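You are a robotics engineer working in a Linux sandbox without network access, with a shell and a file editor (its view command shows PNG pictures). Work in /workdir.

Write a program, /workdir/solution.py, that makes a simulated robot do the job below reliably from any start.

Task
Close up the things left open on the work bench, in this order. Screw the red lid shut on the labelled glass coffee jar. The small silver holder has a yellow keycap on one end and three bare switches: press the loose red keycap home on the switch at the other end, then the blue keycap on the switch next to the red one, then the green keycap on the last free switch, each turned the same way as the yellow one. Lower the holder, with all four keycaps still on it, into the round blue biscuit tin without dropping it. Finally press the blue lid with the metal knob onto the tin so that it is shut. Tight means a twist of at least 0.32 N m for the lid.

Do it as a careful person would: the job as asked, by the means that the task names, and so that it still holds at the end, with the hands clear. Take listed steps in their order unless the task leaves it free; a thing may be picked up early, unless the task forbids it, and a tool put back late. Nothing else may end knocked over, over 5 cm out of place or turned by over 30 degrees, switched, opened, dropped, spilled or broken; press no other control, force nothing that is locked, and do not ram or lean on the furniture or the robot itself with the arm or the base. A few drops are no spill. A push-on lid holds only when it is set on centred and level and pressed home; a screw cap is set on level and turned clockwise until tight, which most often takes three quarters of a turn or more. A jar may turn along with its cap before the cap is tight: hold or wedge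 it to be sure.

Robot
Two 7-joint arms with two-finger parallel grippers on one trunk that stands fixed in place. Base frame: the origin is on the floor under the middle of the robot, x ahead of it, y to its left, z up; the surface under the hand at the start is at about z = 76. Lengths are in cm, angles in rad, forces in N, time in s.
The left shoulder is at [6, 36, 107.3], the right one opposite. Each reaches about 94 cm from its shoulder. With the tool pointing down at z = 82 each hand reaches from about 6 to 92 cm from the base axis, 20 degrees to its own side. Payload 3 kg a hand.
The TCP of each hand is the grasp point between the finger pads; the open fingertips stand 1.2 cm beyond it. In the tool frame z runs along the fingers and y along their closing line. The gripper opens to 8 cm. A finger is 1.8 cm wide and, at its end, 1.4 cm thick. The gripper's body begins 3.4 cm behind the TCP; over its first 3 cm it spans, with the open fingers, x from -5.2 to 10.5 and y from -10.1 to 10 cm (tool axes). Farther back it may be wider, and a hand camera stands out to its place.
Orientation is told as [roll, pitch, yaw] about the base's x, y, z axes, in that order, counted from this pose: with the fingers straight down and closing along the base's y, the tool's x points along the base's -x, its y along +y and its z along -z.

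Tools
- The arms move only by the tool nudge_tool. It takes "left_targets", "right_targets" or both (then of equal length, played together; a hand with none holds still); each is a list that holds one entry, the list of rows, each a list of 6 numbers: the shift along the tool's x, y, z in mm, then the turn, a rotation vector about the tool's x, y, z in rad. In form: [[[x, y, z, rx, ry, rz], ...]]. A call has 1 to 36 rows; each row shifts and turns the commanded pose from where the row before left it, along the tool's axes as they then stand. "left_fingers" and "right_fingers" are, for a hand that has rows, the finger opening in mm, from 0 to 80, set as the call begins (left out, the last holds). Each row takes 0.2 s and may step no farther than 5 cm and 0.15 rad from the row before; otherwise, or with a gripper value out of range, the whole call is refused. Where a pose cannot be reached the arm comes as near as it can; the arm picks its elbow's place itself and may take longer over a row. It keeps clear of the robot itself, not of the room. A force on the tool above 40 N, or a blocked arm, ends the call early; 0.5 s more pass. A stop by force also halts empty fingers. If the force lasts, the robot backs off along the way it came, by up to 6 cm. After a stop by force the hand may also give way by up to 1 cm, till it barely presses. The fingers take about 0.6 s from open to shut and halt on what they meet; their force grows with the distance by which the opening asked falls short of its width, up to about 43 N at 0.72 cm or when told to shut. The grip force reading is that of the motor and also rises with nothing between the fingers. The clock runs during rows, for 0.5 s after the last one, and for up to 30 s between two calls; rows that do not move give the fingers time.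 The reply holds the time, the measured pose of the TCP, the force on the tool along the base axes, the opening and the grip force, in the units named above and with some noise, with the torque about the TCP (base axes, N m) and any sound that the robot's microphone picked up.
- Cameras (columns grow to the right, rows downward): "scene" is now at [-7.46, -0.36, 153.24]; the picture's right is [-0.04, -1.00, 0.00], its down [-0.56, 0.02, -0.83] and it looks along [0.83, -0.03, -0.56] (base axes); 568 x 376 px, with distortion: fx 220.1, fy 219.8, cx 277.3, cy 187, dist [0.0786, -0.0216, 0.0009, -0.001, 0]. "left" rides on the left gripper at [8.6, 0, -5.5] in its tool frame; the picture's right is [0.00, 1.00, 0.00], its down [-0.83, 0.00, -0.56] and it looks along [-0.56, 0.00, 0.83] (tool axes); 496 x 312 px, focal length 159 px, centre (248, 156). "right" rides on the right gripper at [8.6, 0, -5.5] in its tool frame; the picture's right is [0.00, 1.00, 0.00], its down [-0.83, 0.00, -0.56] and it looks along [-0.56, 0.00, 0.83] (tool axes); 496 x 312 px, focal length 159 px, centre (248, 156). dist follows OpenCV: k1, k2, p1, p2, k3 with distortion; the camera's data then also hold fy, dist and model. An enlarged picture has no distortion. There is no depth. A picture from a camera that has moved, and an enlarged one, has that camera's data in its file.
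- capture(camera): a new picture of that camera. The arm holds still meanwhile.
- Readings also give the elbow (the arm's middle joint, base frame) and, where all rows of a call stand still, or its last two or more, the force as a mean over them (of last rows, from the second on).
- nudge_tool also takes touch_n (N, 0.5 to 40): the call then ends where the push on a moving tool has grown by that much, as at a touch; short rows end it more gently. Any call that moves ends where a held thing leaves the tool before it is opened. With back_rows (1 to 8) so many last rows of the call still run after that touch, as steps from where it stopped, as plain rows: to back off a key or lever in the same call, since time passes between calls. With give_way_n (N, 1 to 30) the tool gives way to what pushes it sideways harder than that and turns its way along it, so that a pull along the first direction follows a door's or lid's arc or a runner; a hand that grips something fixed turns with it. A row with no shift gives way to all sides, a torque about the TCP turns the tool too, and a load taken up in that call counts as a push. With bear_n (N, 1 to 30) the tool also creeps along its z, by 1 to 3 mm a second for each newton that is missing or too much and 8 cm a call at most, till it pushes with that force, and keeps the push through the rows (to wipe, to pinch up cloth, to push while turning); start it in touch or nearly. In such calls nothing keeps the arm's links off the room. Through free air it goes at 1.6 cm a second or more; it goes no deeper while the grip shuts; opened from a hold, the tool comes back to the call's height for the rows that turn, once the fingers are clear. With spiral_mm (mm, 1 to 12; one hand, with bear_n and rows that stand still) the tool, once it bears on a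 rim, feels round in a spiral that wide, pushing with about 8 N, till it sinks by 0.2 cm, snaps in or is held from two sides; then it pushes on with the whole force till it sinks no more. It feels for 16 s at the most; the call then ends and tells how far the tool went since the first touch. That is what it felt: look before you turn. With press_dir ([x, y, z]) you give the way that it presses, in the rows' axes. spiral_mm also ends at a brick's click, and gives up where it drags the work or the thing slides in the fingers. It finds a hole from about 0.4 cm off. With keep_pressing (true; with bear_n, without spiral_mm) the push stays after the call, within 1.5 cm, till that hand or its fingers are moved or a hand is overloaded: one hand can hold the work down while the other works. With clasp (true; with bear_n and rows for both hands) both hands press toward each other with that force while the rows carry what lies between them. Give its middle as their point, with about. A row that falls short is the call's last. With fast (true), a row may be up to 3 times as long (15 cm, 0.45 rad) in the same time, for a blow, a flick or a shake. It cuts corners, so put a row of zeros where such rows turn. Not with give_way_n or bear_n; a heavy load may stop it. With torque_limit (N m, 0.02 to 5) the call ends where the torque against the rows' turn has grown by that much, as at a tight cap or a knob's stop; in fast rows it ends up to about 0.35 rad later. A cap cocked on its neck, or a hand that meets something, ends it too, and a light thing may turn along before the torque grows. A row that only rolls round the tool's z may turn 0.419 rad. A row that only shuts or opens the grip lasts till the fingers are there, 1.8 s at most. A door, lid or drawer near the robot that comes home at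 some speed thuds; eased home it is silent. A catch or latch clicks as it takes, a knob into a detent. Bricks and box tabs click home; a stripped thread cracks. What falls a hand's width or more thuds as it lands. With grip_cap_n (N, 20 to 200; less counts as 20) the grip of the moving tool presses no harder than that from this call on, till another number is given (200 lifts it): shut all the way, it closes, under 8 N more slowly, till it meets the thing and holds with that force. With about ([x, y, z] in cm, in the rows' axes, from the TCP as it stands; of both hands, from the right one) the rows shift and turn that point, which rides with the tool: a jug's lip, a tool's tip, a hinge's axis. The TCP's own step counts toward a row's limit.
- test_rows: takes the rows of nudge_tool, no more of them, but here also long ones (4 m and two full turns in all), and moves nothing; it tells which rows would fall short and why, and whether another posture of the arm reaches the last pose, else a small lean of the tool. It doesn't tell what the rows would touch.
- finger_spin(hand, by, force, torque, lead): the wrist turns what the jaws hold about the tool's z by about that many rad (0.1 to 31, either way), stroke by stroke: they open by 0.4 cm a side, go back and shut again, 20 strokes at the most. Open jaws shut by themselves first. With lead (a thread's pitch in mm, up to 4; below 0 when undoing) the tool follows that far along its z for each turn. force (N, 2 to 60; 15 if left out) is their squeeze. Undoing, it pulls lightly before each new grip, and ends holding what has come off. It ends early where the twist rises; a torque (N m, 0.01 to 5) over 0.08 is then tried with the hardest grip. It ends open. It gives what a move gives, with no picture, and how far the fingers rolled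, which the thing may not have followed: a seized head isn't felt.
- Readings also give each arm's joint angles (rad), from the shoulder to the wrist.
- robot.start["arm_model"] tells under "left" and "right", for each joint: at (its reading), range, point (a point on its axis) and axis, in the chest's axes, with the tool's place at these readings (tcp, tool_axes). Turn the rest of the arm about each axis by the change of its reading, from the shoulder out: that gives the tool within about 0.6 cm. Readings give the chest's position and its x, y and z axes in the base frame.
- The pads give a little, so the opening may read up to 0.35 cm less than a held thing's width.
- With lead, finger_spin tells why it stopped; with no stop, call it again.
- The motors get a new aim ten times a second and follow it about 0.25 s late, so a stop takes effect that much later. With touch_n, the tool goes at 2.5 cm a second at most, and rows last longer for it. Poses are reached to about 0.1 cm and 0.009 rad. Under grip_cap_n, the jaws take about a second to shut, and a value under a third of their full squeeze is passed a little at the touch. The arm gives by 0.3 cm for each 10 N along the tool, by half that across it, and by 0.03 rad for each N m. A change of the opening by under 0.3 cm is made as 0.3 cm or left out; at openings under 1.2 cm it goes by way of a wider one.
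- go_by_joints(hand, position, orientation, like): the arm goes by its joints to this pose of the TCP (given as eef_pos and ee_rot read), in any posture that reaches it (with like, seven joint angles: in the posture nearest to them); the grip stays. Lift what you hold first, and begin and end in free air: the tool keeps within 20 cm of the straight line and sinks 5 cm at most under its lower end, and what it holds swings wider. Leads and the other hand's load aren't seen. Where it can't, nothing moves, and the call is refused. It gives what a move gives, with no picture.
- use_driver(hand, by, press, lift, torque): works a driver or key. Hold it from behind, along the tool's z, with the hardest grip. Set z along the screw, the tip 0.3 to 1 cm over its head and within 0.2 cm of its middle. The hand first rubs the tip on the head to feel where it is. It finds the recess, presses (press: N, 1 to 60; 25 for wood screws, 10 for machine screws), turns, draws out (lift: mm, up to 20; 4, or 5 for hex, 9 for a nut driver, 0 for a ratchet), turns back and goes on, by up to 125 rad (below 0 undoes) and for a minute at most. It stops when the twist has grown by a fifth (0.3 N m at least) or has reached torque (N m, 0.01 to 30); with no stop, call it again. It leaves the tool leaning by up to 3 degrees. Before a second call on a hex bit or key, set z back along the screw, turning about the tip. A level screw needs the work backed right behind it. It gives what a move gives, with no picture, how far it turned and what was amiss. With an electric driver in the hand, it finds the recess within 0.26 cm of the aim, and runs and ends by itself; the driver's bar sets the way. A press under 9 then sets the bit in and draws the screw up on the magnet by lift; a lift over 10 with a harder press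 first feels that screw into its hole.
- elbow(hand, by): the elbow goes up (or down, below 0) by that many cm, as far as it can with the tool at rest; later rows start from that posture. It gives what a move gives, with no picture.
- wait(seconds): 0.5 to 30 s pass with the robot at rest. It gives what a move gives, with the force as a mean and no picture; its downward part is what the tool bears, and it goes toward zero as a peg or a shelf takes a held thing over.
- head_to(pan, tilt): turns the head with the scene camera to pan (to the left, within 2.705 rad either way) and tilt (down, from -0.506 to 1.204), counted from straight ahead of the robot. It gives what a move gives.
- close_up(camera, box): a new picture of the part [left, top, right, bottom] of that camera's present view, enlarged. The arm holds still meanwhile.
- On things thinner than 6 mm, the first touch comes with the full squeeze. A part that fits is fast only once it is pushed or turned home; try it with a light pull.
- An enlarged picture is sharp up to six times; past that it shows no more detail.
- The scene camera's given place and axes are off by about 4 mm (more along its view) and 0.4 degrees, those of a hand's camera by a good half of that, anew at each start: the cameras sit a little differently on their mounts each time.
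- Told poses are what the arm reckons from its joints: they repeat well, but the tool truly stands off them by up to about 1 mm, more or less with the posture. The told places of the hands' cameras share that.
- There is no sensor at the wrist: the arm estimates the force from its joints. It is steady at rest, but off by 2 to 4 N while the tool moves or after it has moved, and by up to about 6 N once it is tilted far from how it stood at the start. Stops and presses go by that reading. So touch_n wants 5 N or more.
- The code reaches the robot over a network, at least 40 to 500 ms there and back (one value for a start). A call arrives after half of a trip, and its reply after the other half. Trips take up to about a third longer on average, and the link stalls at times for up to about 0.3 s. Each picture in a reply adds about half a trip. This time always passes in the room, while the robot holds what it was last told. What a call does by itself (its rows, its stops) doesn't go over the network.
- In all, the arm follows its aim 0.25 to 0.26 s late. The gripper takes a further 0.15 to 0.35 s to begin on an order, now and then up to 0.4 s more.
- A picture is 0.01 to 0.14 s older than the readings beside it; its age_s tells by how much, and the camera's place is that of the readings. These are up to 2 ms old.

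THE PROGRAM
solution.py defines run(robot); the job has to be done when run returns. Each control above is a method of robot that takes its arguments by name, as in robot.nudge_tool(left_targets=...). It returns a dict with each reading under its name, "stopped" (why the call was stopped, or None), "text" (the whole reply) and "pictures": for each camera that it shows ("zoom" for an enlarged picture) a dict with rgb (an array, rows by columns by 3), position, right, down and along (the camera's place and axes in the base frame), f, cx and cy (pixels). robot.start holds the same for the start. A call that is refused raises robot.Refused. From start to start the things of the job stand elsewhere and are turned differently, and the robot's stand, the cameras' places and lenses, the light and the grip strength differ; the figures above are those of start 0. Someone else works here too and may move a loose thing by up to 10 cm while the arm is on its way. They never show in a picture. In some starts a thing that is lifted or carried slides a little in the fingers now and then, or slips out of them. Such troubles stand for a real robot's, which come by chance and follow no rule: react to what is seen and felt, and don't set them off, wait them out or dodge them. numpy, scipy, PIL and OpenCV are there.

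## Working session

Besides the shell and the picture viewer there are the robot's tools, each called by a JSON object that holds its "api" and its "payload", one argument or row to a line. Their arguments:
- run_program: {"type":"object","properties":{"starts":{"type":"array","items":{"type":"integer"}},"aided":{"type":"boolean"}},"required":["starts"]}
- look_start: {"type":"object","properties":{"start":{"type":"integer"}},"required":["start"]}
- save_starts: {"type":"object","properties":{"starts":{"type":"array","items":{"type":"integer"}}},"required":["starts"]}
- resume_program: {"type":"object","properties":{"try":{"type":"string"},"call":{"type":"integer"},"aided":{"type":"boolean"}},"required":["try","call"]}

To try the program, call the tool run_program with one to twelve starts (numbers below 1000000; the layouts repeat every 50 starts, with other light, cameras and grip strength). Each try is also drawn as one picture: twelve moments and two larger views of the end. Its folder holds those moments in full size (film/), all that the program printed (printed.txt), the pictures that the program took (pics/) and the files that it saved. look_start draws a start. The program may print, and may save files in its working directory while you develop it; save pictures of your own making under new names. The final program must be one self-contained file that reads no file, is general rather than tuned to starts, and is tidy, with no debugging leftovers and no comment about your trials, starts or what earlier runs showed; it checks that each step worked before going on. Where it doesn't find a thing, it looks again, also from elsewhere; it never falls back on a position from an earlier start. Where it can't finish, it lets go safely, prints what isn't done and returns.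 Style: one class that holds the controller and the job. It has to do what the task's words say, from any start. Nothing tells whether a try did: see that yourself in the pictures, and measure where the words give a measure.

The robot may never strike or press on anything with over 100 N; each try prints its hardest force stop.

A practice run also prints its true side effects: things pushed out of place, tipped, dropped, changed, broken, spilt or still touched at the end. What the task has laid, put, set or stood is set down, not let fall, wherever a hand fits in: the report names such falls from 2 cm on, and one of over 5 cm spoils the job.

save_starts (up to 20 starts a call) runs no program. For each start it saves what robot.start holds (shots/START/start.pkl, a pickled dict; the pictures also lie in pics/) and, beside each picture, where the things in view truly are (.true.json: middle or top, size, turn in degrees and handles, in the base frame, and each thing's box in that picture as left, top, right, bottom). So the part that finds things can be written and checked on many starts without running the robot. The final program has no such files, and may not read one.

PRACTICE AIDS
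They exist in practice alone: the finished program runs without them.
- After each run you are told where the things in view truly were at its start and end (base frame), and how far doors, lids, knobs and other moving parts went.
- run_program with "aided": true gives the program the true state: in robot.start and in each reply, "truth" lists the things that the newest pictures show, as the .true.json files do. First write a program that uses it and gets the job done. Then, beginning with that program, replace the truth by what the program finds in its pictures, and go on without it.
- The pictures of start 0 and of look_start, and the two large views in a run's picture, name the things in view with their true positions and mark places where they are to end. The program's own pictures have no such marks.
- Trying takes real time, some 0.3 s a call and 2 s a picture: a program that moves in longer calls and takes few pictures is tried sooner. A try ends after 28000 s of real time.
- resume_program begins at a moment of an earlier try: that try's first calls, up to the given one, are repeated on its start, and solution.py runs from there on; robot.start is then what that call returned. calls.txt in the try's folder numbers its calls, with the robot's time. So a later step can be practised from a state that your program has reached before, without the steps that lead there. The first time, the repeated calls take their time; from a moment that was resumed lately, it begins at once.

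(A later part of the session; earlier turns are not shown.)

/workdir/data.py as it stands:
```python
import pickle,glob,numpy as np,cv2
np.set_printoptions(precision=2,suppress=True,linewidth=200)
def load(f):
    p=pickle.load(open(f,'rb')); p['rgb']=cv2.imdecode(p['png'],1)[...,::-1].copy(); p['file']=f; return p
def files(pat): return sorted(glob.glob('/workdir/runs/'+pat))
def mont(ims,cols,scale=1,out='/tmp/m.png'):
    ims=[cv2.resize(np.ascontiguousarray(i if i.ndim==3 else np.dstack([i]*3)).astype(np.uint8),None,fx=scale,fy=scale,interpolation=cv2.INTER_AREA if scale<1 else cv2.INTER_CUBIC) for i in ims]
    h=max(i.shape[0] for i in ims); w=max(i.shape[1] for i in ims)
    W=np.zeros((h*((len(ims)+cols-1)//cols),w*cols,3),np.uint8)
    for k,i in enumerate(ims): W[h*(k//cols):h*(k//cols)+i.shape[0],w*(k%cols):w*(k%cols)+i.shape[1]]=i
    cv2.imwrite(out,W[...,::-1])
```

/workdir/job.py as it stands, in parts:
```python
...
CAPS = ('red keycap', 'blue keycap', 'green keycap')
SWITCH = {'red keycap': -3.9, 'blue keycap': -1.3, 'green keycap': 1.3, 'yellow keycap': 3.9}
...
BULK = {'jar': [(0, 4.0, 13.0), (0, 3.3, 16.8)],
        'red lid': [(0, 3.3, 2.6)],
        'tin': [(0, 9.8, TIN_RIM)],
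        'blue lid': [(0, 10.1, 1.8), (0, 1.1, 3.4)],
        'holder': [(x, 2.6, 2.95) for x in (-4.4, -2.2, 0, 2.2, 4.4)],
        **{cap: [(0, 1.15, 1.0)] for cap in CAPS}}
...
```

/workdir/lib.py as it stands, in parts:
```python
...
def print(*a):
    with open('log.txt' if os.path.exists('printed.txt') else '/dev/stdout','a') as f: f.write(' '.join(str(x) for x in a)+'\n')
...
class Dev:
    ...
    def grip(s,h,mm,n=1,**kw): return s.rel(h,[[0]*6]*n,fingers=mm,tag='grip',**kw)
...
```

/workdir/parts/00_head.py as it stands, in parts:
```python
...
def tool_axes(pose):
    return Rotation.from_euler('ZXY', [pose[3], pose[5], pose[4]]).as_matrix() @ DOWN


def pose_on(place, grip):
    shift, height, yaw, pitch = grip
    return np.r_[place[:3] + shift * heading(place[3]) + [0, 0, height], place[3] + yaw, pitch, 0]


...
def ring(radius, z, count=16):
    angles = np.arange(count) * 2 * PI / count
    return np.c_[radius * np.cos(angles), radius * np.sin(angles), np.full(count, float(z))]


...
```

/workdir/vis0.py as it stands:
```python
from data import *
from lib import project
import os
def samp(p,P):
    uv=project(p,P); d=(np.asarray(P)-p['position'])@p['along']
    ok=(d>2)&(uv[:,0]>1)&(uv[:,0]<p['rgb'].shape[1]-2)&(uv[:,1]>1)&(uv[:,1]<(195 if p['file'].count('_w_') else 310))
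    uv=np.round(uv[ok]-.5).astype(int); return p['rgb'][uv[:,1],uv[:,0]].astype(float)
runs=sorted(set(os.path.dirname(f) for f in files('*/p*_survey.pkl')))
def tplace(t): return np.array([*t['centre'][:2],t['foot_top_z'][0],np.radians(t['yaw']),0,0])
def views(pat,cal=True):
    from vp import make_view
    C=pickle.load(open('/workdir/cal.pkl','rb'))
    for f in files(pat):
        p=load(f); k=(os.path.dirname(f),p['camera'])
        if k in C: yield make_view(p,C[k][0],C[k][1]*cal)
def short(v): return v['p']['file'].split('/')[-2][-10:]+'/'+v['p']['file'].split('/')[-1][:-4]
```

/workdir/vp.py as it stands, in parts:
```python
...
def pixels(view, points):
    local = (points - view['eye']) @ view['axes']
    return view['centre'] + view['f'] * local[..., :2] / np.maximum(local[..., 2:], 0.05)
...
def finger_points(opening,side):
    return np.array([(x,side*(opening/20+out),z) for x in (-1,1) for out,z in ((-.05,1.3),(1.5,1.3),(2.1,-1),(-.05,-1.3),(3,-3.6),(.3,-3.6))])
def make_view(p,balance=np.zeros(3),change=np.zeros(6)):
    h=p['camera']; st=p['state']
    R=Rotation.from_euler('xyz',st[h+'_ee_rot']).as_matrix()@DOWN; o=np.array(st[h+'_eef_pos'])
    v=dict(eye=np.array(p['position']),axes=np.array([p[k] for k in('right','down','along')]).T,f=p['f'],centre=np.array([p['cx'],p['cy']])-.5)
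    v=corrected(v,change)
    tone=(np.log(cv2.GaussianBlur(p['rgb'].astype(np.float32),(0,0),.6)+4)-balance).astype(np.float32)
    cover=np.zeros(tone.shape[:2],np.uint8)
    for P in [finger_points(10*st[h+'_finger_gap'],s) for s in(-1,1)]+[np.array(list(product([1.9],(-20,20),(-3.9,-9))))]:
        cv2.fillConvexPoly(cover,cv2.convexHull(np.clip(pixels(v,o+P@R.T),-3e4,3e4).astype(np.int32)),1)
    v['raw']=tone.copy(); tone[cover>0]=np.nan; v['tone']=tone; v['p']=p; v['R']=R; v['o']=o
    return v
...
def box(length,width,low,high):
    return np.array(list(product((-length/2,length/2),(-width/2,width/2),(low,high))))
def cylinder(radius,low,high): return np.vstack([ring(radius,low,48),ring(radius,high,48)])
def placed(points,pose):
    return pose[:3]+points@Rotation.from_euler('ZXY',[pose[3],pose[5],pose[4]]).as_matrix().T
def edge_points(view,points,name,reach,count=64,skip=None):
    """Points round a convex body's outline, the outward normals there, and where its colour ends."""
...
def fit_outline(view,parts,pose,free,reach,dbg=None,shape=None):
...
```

View /tmp/m.png

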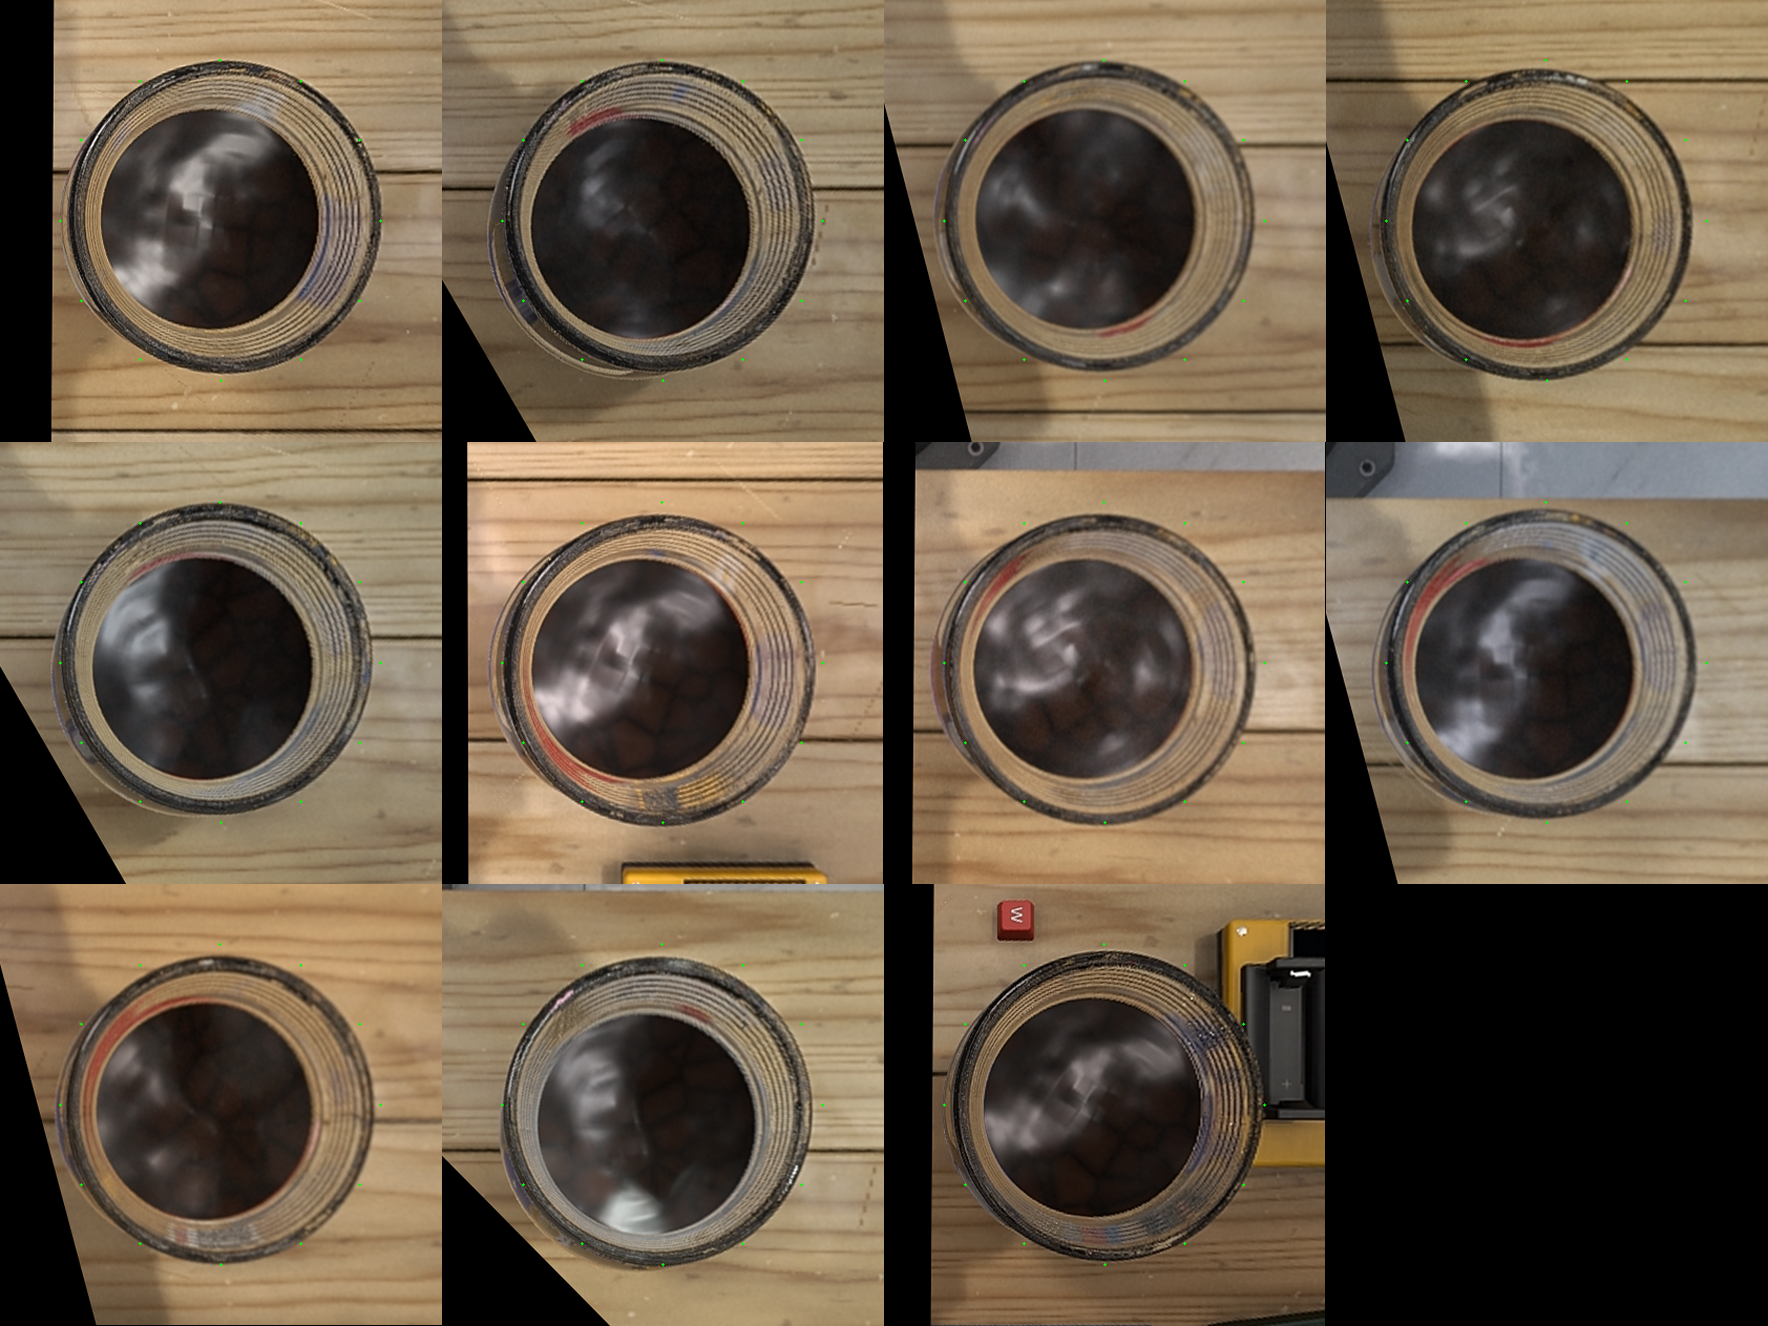

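```bash
cd /workdir && python - <<'E' 2>&1 | grep -v Warn
from vis0 import *
from vp import *
ims=[]; E=[]
for v in views('*/p*_z_jar.pkl'):
    if v['p']['lid_on']: continue
    q=tplace(v['p']['truth']['jar']); q[2]=76; q[3]=0
    a,qa,ma=fit_outline(v,[(ring(2.95,16.3,48),'dark')],q+[.1,-.1,0,0,0,0],(0,1),.4,ims)
    b,qb,mb=fit_outline(v,[(ring(2.87,12.3,48),'dark')],q+[.1,-.1,0,0,0,0],(0,1),.6,ims)
    print(short(v),(a-q)[:2],(b-a)[:2],'eye',(v['eye']-q[:3])[:2],'%.2f %.2f | %.3f %.3f'%(qa,qb,ma,mb))
mont([i[:,200:800] for i in ims[:12]],4,.7)
E
```

```text
024_start0/p036_left_z_jar [-0.082  0.049] [-0.023  0.154] eye [ 0.149 -1.309] 0.98 0.89 | -0.022 0.002
025_start1/p035_left_z_jar [-0.088 -0.06 ] [-0.133  0.151] eye [ 1.076 -1.778] 0.89 0.69 | 0.000 0.029
025_start2/p033_left_z_jar [-0.084 -0.104] [-0.022  0.148] eye [ 0.142 -1.456] 0.91 0.70 | -0.008 0.024
025_start3/p035_left_z_jar [ 0.066 -0.217] [-0.054  0.164] eye [ 0.574 -1.603] 0.94 1.00 | -0.017 0.021
025_start4/p036_left_z_jar [-0.077 -0.102] [-0.072  0.129] eye [ 0.797 -1.367] 0.89 0.66 | -0.014 0.022
028_start1/p036_left_z_jar [-0.027 -0.149] [-0.178  0.164] eye [ 1.542 -1.952] 0.91 0.69 | -0.009 0.027
028_start2/p035_left_z_jar [-0.082 -0.153] [-0.021  0.166] eye [ 0.11  -1.707] 0.89 0.73 | -0.003 0.026
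028_start5/p033_left_z_jar [ 0.139 -0.079] [0.001 0.174] eye [ 0.057 -1.781] 0.94 0.89 | -0.015 0.019
028_start6/p037_left_z_jar [ 0.122 -0.108] [0.006 0.174] eye [ 0.065 -1.686] 0.95 0.98 | -0.016 0.021
028_start7/p035_left_z_jar [ 0.01  -0.103] [-0.053  0.19 ] eye [ 0.547 -1.742] 0.97 0.61 | 0.000 0.044
028_start9/p034_left_z_jar [ 0.09  -0.007] [0.002 0.138] eye [ 0.171 -1.411] 0.92 0.78 | 0.014 0.041
30_start10/p034_left_z_jar [ 0.116 -0.091] [-0.088  0.082] eye [ 1.266 -1.079] 0.83 0.61 | 0.002 0.023
30_start11/p036_left_z_jar [0.02  0.055] [-0.019  0.134] eye [ 0.174 -1.324] 0.88 0.88 | -0.000 0.021
030_start2/p035_left_z_jar [-0.028 -0.121] [-0.109  0.105] eye [ 1.061 -1.117] 0.91 0.67 | -0.001 0.026
030_start5/p034_left_z_jar [ 0.146 -0.052] [-0.037  0.159] eye [ 0.509 -1.705] 0.91 0.89 | -0.015 0.022
030_start6/p035_left_z_jar [ 0.135 -0.047] [-0.037  0.155] eye [ 0.445 -1.452] 0.95 0.81 | 0.000 0.027
030_start9/p036_left_z_jar [ 0.209 -0.116] [-0.058  0.141] eye [ 0.807 -1.574] 0.88 0.94 | -0.016 0.020
```

```bash
cd /workdir && cat > ev4.py <<'E'
from vis0 import *
from vp import *
def run(pat,name,parts,free,reach,cond=lambda v:True,z=76,show=6,off=[.2,-.2,0,0,0,0]):
    ims=[]; E=[]
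    for v in views(pat):
        t=v['p']['truth'].get(name)
        if not t or not cond(v): continue
        q=tplace(t); q[2]=z
        if 3 not in free: q[3]=0
        a,qa,ma=fit_outline(v,parts(v) if callable(parts) else parts,q+off,free,reach,ims)
        e=v['R'].T@(a-q)[:3]; E.append([*e,a[3]-q[3],qa,ma])
    E=np.array(E); print(name,len(E),'mean',E.mean(0),'sd',E.std(0)[:4],'max',abs(E).max(0)[:4],'q',np.sort(E[:,4])[:4])
    order=np.argsort(E[:,4]); return [ims[i] for i in [*order[:show//2],*order[len(order)//2:][:show-show//2]]]
if __name__=='__main__':
    I=run('*/p*_z_redlid.pkl','red lid',[(cylinder(3.28,0,2.6),'red')],(0,1),.6,show=2)
    I+=run('*/p*_z_jar.pkl','jar',[(cylinder(3.28,14.3,16.9),'red')],(0,1),.6,cond=lambda v:v['p']['lid_on'],show=2)
    I+=run('*/p*_z_bluelid.pkl','blue lid',[(cylinder(10.1,0,1.8),'blue')],(0,1),.8,show=2)
    I+=run('*/p*_z_tin.pkl','tin',[(cylinder(9.8,0,8.5),'other')],(0,1),.8,show=6)
    mont(I,3,.6)
E
python ev4.py 2>&1 | grep -v Warn
```

```text
red lid 17 mean [-0.038 -0.023 -0.     0.     0.358  0.104] sd [0.084 0.07  0.    0.   ] max [0.185 0.165 0.001 0.   ] q [0.328 0.328 0.328 0.328]
jar 50 mean [ 0.091 -0.056 -0.     0.     0.314  0.14 ] sd [0.126 0.091 0.001 0.   ] max [0.449 0.278 0.002 0.   ] q [0.25  0.266 0.281 0.281]
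blue lid 8 mean [-0.249 -0.05  -0.     0.     0.211  0.269] sd [0.065 0.06  0.    0.   ] max [0.38  0.125 0.001 0.   ] q [0.17  0.184 0.2   0.205]
tin 32 mean [ 0.026  0.009  0.001  0.     0.724 -0.025] sd [0.073 0.047 0.011 0.   ] max [0.169 0.108 0.045 0.   ] q [0.378 0.426 0.447 0.5  ]
```

View /tmp/m.png

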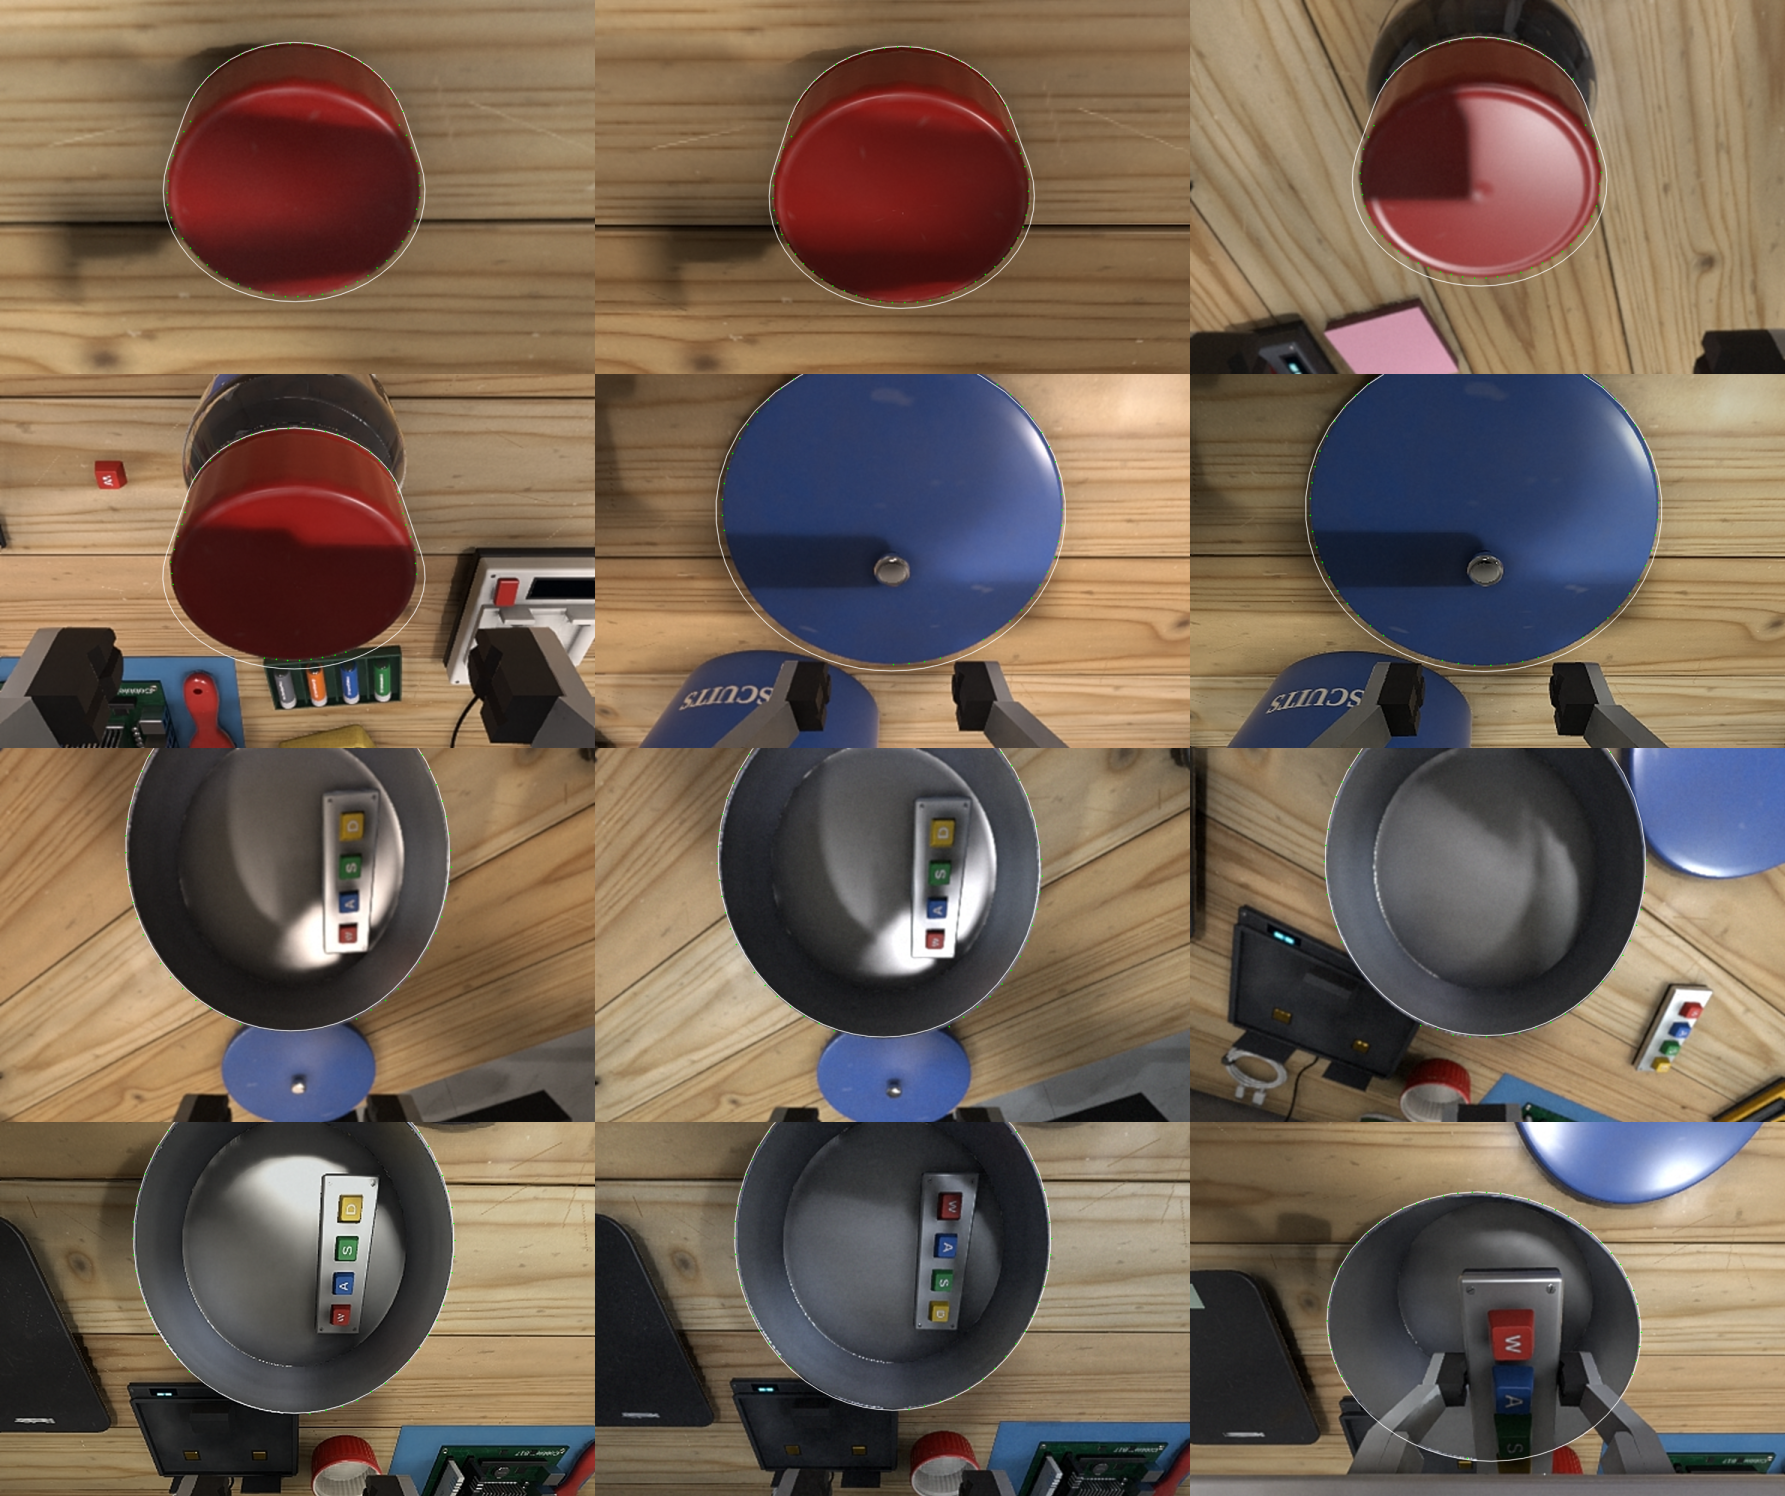

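```bash
cd /workdir && cat > ident.py <<'E'
from vis0 import *
from vp import *
def revolve(*prof): return np.vstack([ring(r,z,48) for r,z in prof])
def ident(label,items,shape,x0,free,reach,pw=1.0,prior=.3):
    """items: (view,true pose, extra)"""
    x=np.array(x0,float); poses=[q.copy() for _,q,_ in items]; free=list(free)
    for it in range(4):
        data=[]
        for k,(v,q,ex) in enumerate(items):
            parts=shape(x,ex); poses[k],_,_=fit_outline(v,parts,poses[k],free,reach/(1+it))
            data.append([edge_points(v,placed(P,poses[k]),n,reach/(2+it)) for P,n in parts])
        def miss(k,x,pose):
            v,_,ex=items[k]
            return np.concatenate([(((pixels(v,b@placed(P,pose))-f)*n).sum(1)/s)[g] for (P,_),(b,n,f,g,_,s) in zip(shape(x,ex),data[k])])
        H=np.zeros((len(x),len(x))); G=np.zeros(len(x))
        for k in range(len(items)):
            r=miss(k,x,poses[k]); w=1/(1+(r/.03)**2)/.03**2/8
            Jx=np.array([(miss(k,x+1e-3*e,poses[k])-r)/1e-3 for e in np.eye(len(x))]).T
            Jp=np.array([(miss(k,x,poses[k]+1e-3*np.eye(6)[i])-r)/1e-3 for i in free]).T
            P=np.diag([pw/.1**2 if i<3 else pw/.02**2 for i in free]); d=(poses[k]-items[k][1])[free]
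            A=Jp.T@(w[:,None]*Jp)+P; B=Jp.T@(w[:,None]*Jx); gp=Jp.T@(w*r)+P@d
            H+=Jx.T@(w[:,None]*Jx)-B.T@np.linalg.solve(A,B); G+=Jx.T@(w*r)-B.T@np.linalg.solve(A,gp)
        H+=np.eye(len(x))/prior**2; G+=(x-x0)/prior**2
        x=x-np.linalg.solve(H,G)
    E=[]; ims=[]
    for v,q,ex in items:
        a,qa,ma=fit_outline(v,shape(x,ex),q+[.15,-.15,0,.04*(3 in free),0,0],free,reach,ims); E.append([*(v['R'].T@(a-q)[:3]),a[3]-q[3],qa])
    E=np.array(E); print(label,len(E),'shape',x,'+-',np.sqrt(np.diag(np.linalg.inv(H))),'\n   mean',E.mean(0),'sd',E.std(0)[:4],'max',abs(E).max(0)[:4],'q',np.sort(E[:,4])[:4])
    return x,[ims[i] for i in np.argsort(E[:,4])],E
def items(pat,name,cond=lambda v,t:True,yaw=False):
    out=[]
    for v in views(pat):
        t=v['p']['truth'].get(name)
        if t and cond(v,t):
            q=tplace(t); q[2]=76; q[3]*=yaw; out.append((v,q,v['p']))
    return out
def frustum(b,t,u,h,o,lo=.05): return np.vstack([box(b,b,0,lo),box(t,u,h-.001,h)+[0,o,0]])
E
python - <<'E' 2>&1 | grep -v Warn
from ident import *
x,_,_=ident('red lid',items('*/p*_z_redlid.pkl','red lid'),lambda x,e:[(revolve((x[0],0),(x[1],x[2]),(x[3],2.6)),'red')],[3.27,3.2,2.3,2.9],(0,1),.6)
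ident('shut jar',items('*/p*_z_jar.pkl','jar',lambda v,t:v['p']['lid_on']),lambda y,e:[(revolve((x[0],0),(x[1],x[2]),(x[3],2.6))+[0,0,y[0]],'red')],[14.2],(0,1),.6)
ident('blue lid',items('*/p*_z_bluelid.pkl','blue lid'),lambda x,e:[(revolve((x[0],0),(x[0],x[1]),(x[2],1.8)),'blue'),(revolve((x[3],x[4]),(x[5],3.4)),'other2')][:1],[10.05,1.3,9.6],(0,1),.8)
ident('tin',items('*/p*_z_tin.pkl','tin'),lambda x,e:[(revolve((x[0],0),(x[0],x[1])),'other')],[9.8,8.5],(0,1),.8)
its=items('031*/p*_z_[rbg]*keycap.pkl','red keycap',lambda v,t:v['p']['tag']=='red keycap',True)+items('031*/p*_z_[rbg]*keycap.pkl','blue keycap',lambda v,t:v['p']['tag']=='blue keycap',True)+items('031*/p*_z_[rbg]*keycap.pkl','green keycap',lambda v,t:v['p']['tag']=='green keycap',True)
ident('cap',its,lambda x,e:[(frustum(*x),e['tag'].split()[0])],[1.72,1.28,1.28,.95,.06],(0,1,3),.6)
E
```

```text
red lid 17 shape [3.253 3.187 2.493 2.9  ] +- [0.014 0.01  0.029 0.3  ] 
   mean [-0.012 -0.034 -0.     0.     0.927] sd [0.083 0.067 0.    0.   ] max [0.163 0.152 0.    0.   ] q [0.812 0.906 0.922 0.922]
shut jar 50 shape [14.071] +- [0.007] 
   mean [ 0.013 -0.038  0.     0.     0.827] sd [0.095 0.081 0.    0.   ] max [0.179 0.199 0.001 0.   ] q [0.672 0.688 0.688 0.688]
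Traceback (most recent call last):
  File "<stdin>", line 4, in <module>
  File "/workdir/ident.py", line 10, in ident
    parts=shape(x,ex); poses[k],_,_=fit_outline(v,parts,poses[k],free,reach/(1+it))
  File "<stdin>", line 4, in <lambda>
IndexError: index 3 is out of bounds for axis 0 with size 3
```

```bash
cd /workdir && python - <<'E' 2>&1 | grep -v Warn
from ident import *
ident('blue lid',items('*/p*_z_bluelid.pkl','blue lid'),lambda x,e:[(revolve((x[0],0),(x[0],x[1])),'blue')],[10.05,1.4],(0,1),.8)
ident('knob',items('*/p*_z_bluelid.pkl','blue lid'),lambda x,e:[(revolve((x[0],x[1]),(x[2],x[3])),'grey')],[1.05,2.9,.9,3.35],(0,1),.5)
ident('tin',items('*/p*_z_tin.pkl','tin'),lambda x,e:[(revolve((x[0],0),(x[0],x[1])),'other')],[9.8,8.5],(0,1),.8)
its=sum([items('031*/p*_z_[rbg]*keycap.pkl',c,lambda v,t:v['p']['tag']==c,True) for c in CAPS],[])
ident('cap',its,lambda x,e:[(frustum(*x),e['tag'].split()[0])],[1.72,1.28,1.28,.95,.06],(0,1,3),.6)
for c in CAPS:
    ident(c,[i for i in its if i[2]['tag']==c],lambda x,e:[(frustum(*x),e['tag'].split()[0])],[1.72,1.28,1.28,.95,.06],(0,1,3),.6)
E
```

```text
blue lid 8 shape [9.968 1.473] +- [0.04  0.063] 
   mean [ 0.001 -0.017 -0.     0.     0.909] sd [0.067 0.049 0.    0.   ] max [0.121 0.086 0.    0.   ] q [0.457 0.9   0.957 0.96 ]
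knob 8 shape [0.986 3.164 0.864 3.345] +- [0.007 0.056 0.173 0.242] 
   mean [-0.002 -0.012 -0.     0.     0.988] sd [0.053 0.052 0.    0.   ] max [0.099 0.084 0.    0.   ] q [0.953 0.969 0.984 1.   ]
tin 32 shape [9.869 8.413] +- [0.017 0.029] 
   mean [-0.026  0.008 -0.005  0.     0.742] sd [0.072 0.049 0.013 0.   ] max [0.226 0.106 0.061 0.   ] q [0.422 0.468 0.511 0.558]
cap 61 shape [1.726 1.231 1.245 1.014 0.054] +- [0.005 0.02  0.019 0.012 0.007] 
   mean [0.009 0.012 0.    0.    0.919] sd [0.073 0.069 0.    0.006] max [0.166 0.183 0.001 0.019] q [0.734 0.75  0.797 0.812]
red keycap 19 shape [1.738 1.227 1.243 1.008 0.055] +- [0.008 0.037 0.034 0.022 0.012] 
   mean [0.015 0.004 0.    0.002 0.922] sd [0.066 0.078 0.    0.007] max [0.126 0.17  0.001 0.017] q [0.812 0.844 0.859 0.859]
blue keycap 33 shape [1.723 1.236 1.247 1.015 0.052] +- [0.006 0.029 0.024 0.017 0.009] 
   mean [ 0.011  0.014  0.    -0.001  0.94 ] sd [0.074 0.067 0.    0.006] max [0.144 0.183 0.    0.015] q [0.828 0.828 0.844 0.859]
green keycap 9 shape [1.711 1.233 1.282 1.001 0.056] +- [0.014 0.049 0.28  0.226 0.211] 
   mean [-0.007  0.017  0.    -0.001  0.837] sd [0.077 0.054 0.    0.004] max [0.159 0.109 0.001 0.009] q [0.734 0.766 0.812 0.828]
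```

```bash
cd /workdir && python - <<'E'
s=open('vp.py').read()
s=s.replace("""    for P in [finger_points(10*st[h+'_finger_gap'],s) for s in(-1,1)]+""","""    held=p['held'][h]; load=[]
    if held and not p['tag'].startswith('held'):
        name,(shift,height,yaw,pitch),_=held
        pose=pose_on(np.zeros(4),held[1])
        load=[(np.vstack([[s,0,0]+ring(r,z) for s,r,hh in BULK[name] for z in(-.1,hh+.2)])-pose[:3])@tool_axes(pose)]
    for P in load+[finger_points(10*st[h+'_finger_gap'],s) for s in(-1,1)]+""")
open('vp.py','w').write(s)
E
python - <<'E' 2>&1 | grep -v Warn
from ident import *
def ok(v,t):
    p=v['p']
    return t['tilt']<1 and t['foot_top_z'][0]<76.15 and all(p['truth'][c]['foot_top_z'][0]<77 or c in p['fitted'] or any(h and h[0]==c for h in p['held'].values()) for c in CAPS if c in p['truth'])
its=items('*/p*_z_holder.pkl','holder',ok,True)
CAP=frustum(1.725,1.235,1.245,1.01,.054)
def shape(x,p):
    parts=[(np.vstack([box(x[0],x[1],0,.01),box(x[2],x[3],x[4]-.4,x[4])]),'other')]
    for c,s in SWITCH.items():
        s=s/3.9*x[8]
        parts.append((CAP+[s,0,x[7]],c.split()[0]) if c in p['fitted'] or c[0]=='y' else (box(x[5],x[5],1.65,x[6])+[s,0,0],'dark'))
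    return parts
x,ims,E=ident('holder',its[::2],shape,[12,4.2,11.9,4.1,1.6,1.2,1.95,2.0,3.9],(0,1,3),.5)
mont([i[:,200:800] for i in ims[:4]+ims[30:34]],4,.75)
E
```

```text
holder 75 shape [11.556  4.09  11.717  4.083  1.604  1.135  1.95   2.014  3.886] +- [0.013 0.04  0.03  0.008 0.015 0.004 0.008 0.005 0.004] 
   mean [-0.04   0.009  0.     0.001  0.818] sd [0.083 0.07  0.002 0.005] max [0.191 0.195 0.016 0.01 ] q [0.601 0.618 0.645 0.659]
```

View /tmp/m.png

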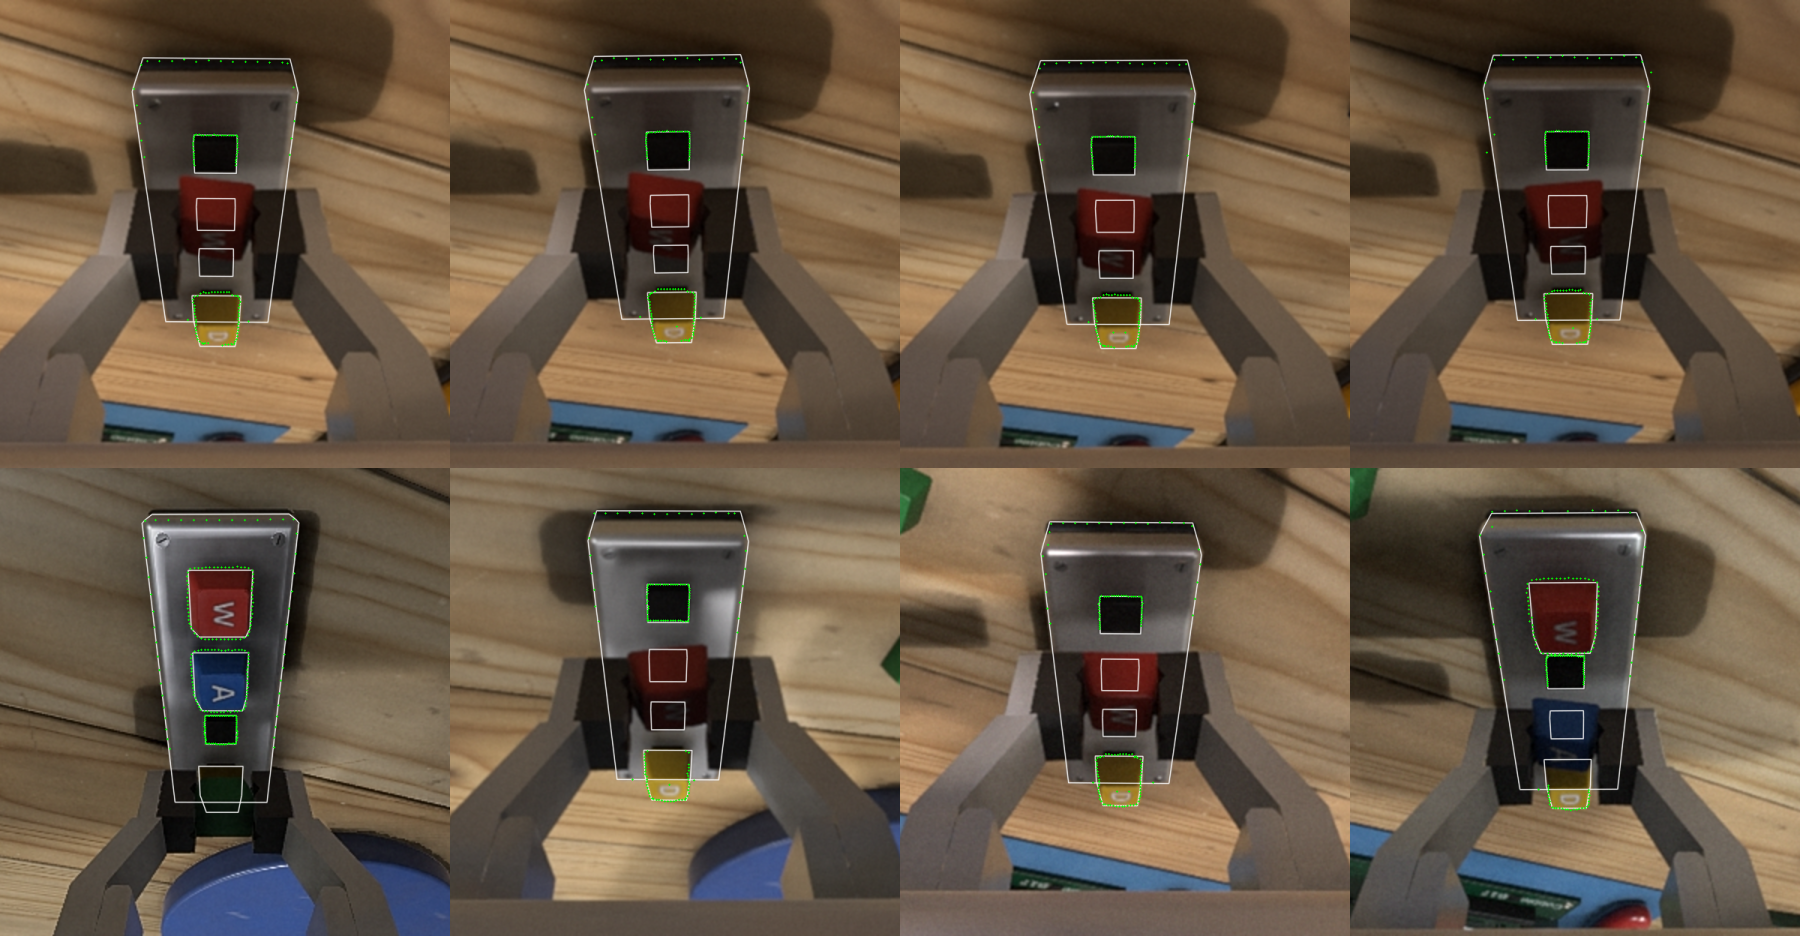

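```bash
cd /workdir && python - <<'E' 2>&1 | grep -v Warn
from ident import *
CAP=frustum(1.725,1.235,1.245,1.01,.054)
ims=[]; E=[]
for v in views('*/p*_z_held*keycap.pkl'):
    p=v['p']; h=p['camera']; name,grip,_=p['held'][h]; t=p['truth'].get(name)
    if not t: continue
    v['tone']=v['raw']
    o=v['R'].T@(np.array(t['centre'])-v['o'])
    yaw=np.arctan2(-v['R'][1,0],-v['R'][0,0])
    P=placed(CAP-[0,0,.475],np.r_[0,0,0,-grip[2],0,0])
    q=np.r_[v['o']-[0,0,.7],yaw,0,0]
    a,qa,_=fit_outline(v,[(P,name.split()[0])],q,(0,1,2,5),.4,ims)
    e=v['R'].T@(a[:3]-v['o']); E.append([*o,t['tilt'],*e,np.degrees(a[5]),qa])
E=np.array(E); np.set_printoptions(precision=2); print(E[::3]); print(len(E),'true mean',E[:,:3].mean(0),'sd',E[:,:3].std(0),'err',(E[:,4:7]-E[:,:3]).mean(0),(E[:,4:7]-E[:,:3]).std(0),'roll err',(abs(E[:,7])-E[:,3]).mean(),(abs(E[:,7])-E[:,3]).std())
mont([i[70:560,250:750] for i in ims[::8][:12]],4,.85)
E
```

```text
[[  0.01  -0.16   0.66   6.     0.2    0.03   0.55   6.23   0.78]
 [ -0.02  -0.09   0.58   7.     0.11   0.13   0.54  -8.15   0.86]
 [  0.12  -0.01   0.83   6.     0.17   0.17   0.83  -6.63   0.91]
 [  0.06   0.11   0.64 180.    -0.37   0.26   0.76  -0.39   0.61]
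 [ -0.09   0.12   0.66 180.    -0.54   0.33   0.82  -0.71   0.62]
 [ -0.07   0.14   0.68 180.    -0.53   0.27   0.83  -0.9    0.58]
 [ -0.05   0.13   0.62 180.    -0.46   0.24   0.77  -0.73   0.59]
 [ -0.01   0.04   0.73 179.    -0.42   0.24   0.82  -1.06   0.59]
 [  0.07  -0.14   0.62 180.    -0.43  -0.21   0.82   0.72   0.59]
 [  0.08   0.09   0.62   7.    -0.07   0.19   0.69  -8.61   0.81]
 [  0.12   0.03   0.38  27.     0.05   0.15   0.43 -27.64   0.86]
 [  0.09  -0.04   0.64   8.     0.02   0.03   0.66   7.55   0.86]
 [  0.12  -0.02   0.3    5.     0.12   0.04   0.3   -6.92   0.86]
 [  0.1   -0.01   0.57   2.     0.12  -0.02   0.62   0.99   0.86]
 [  0.02  -0.02   0.81   7.    -0.12   0.01   0.84   6.1    0.83]
 [  0.06   0.09   0.63   7.    -0.05   0.16   0.63  -7.14   0.81]
 [  0.08   0.13   0.6    6.    -0.11   0.15   0.74  -7.5    0.83]
 [ -0.04   0.08   0.66   7.     0.09   0.09   0.66  -7.28   0.8 ]
 [ -0.02   0.08   0.61   9.     0.01   0.08   0.7  -10.05   0.86]
 [  0.     0.03   0.6    7.     0.09   0.15   0.62  -6.17   0.77]
 [  0.09  -0.08   0.59  10.     0.03  -0.23   0.51  10.51   0.77]
 [  0.06  -0.03   0.67   8.    -0.05  -0.21   0.63   6.73   0.84]
 [ -0.07   0.03   0.64   8.    -0.09  -0.02   0.61  -9.16   0.81]
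 [  0.03  -0.18   0.76   8.    -0.21  -0.19   0.82   8.72   0.72]
 [  0.04  -0.09   0.81  11.    -0.16  -0.19   0.82  12.3    0.77]
 [  0.02  -0.07   0.68   7.    -0.14  -0.1    0.76   6.66   0.72]
 [  0.02  -0.04   0.75   6.    -0.18   0.01   0.84  -6.98   0.81]
 [ -0.04   0.07   0.65   7.    -0.17   0.06   0.74  -8.08   0.73]
 [  0.01   0.01   0.63   8.     0.    -0.04   0.71  -9.16   0.72]
 [  0.03  -0.03   0.68   7.    -0.17  -0.1    0.83   6.6    0.81]
 [  0.04  -0.12   0.57  10.    -0.19  -0.15   0.68   9.94   0.78]
 [ -0.12  -0.11   0.82  11.    -0.17  -0.18   0.81  11.85   0.8 ]
 [  0.03  -0.15   0.88   7.    -0.13  -0.17   0.93   5.96   0.83]
 [  0.1    0.03   0.74   7.    -0.24   0.06   0.87  -7.47   0.84]
 [  0.06  -0.02   0.56   6.    -0.23  -0.01   0.74  -7.2    0.84]
 [ -0.     0.08   0.67   5.    -0.3    0.07   0.83  -6.32   0.8 ]
 [ -0.09  -0.12   0.66   9.    -0.3   -0.16   0.79   9.8    0.78]
 [  0.21  -0.01   0.66   7.     0.2   -0.13   0.69   6.45   0.86]
 [  0.02   0.08   0.73   8.    -0.09   0.21   0.8   -9.36   0.8 ]
 [  0.04   0.02   0.69   2.    -0.15   0.08   0.77   2.42   0.92]
 [ -0.18   0.01   0.66  13.    -0.21   0.08   0.75 -12.75   0.83]
 [ -0.07  -0.07   0.58   8.    -0.14  -0.06   0.63   7.39   0.75]
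 [  0.01  -0.05   0.68   7.    -0.07  -0.15   0.65   6.53   0.8 ]]
128 true mean [ 0.02 -0.    0.63] sd [0.08 0.08 0.13] err [-0.14  0.03  0.05] [0.16 0.1  0.12] roll err -25.48971439997173 62.46857237713297
```

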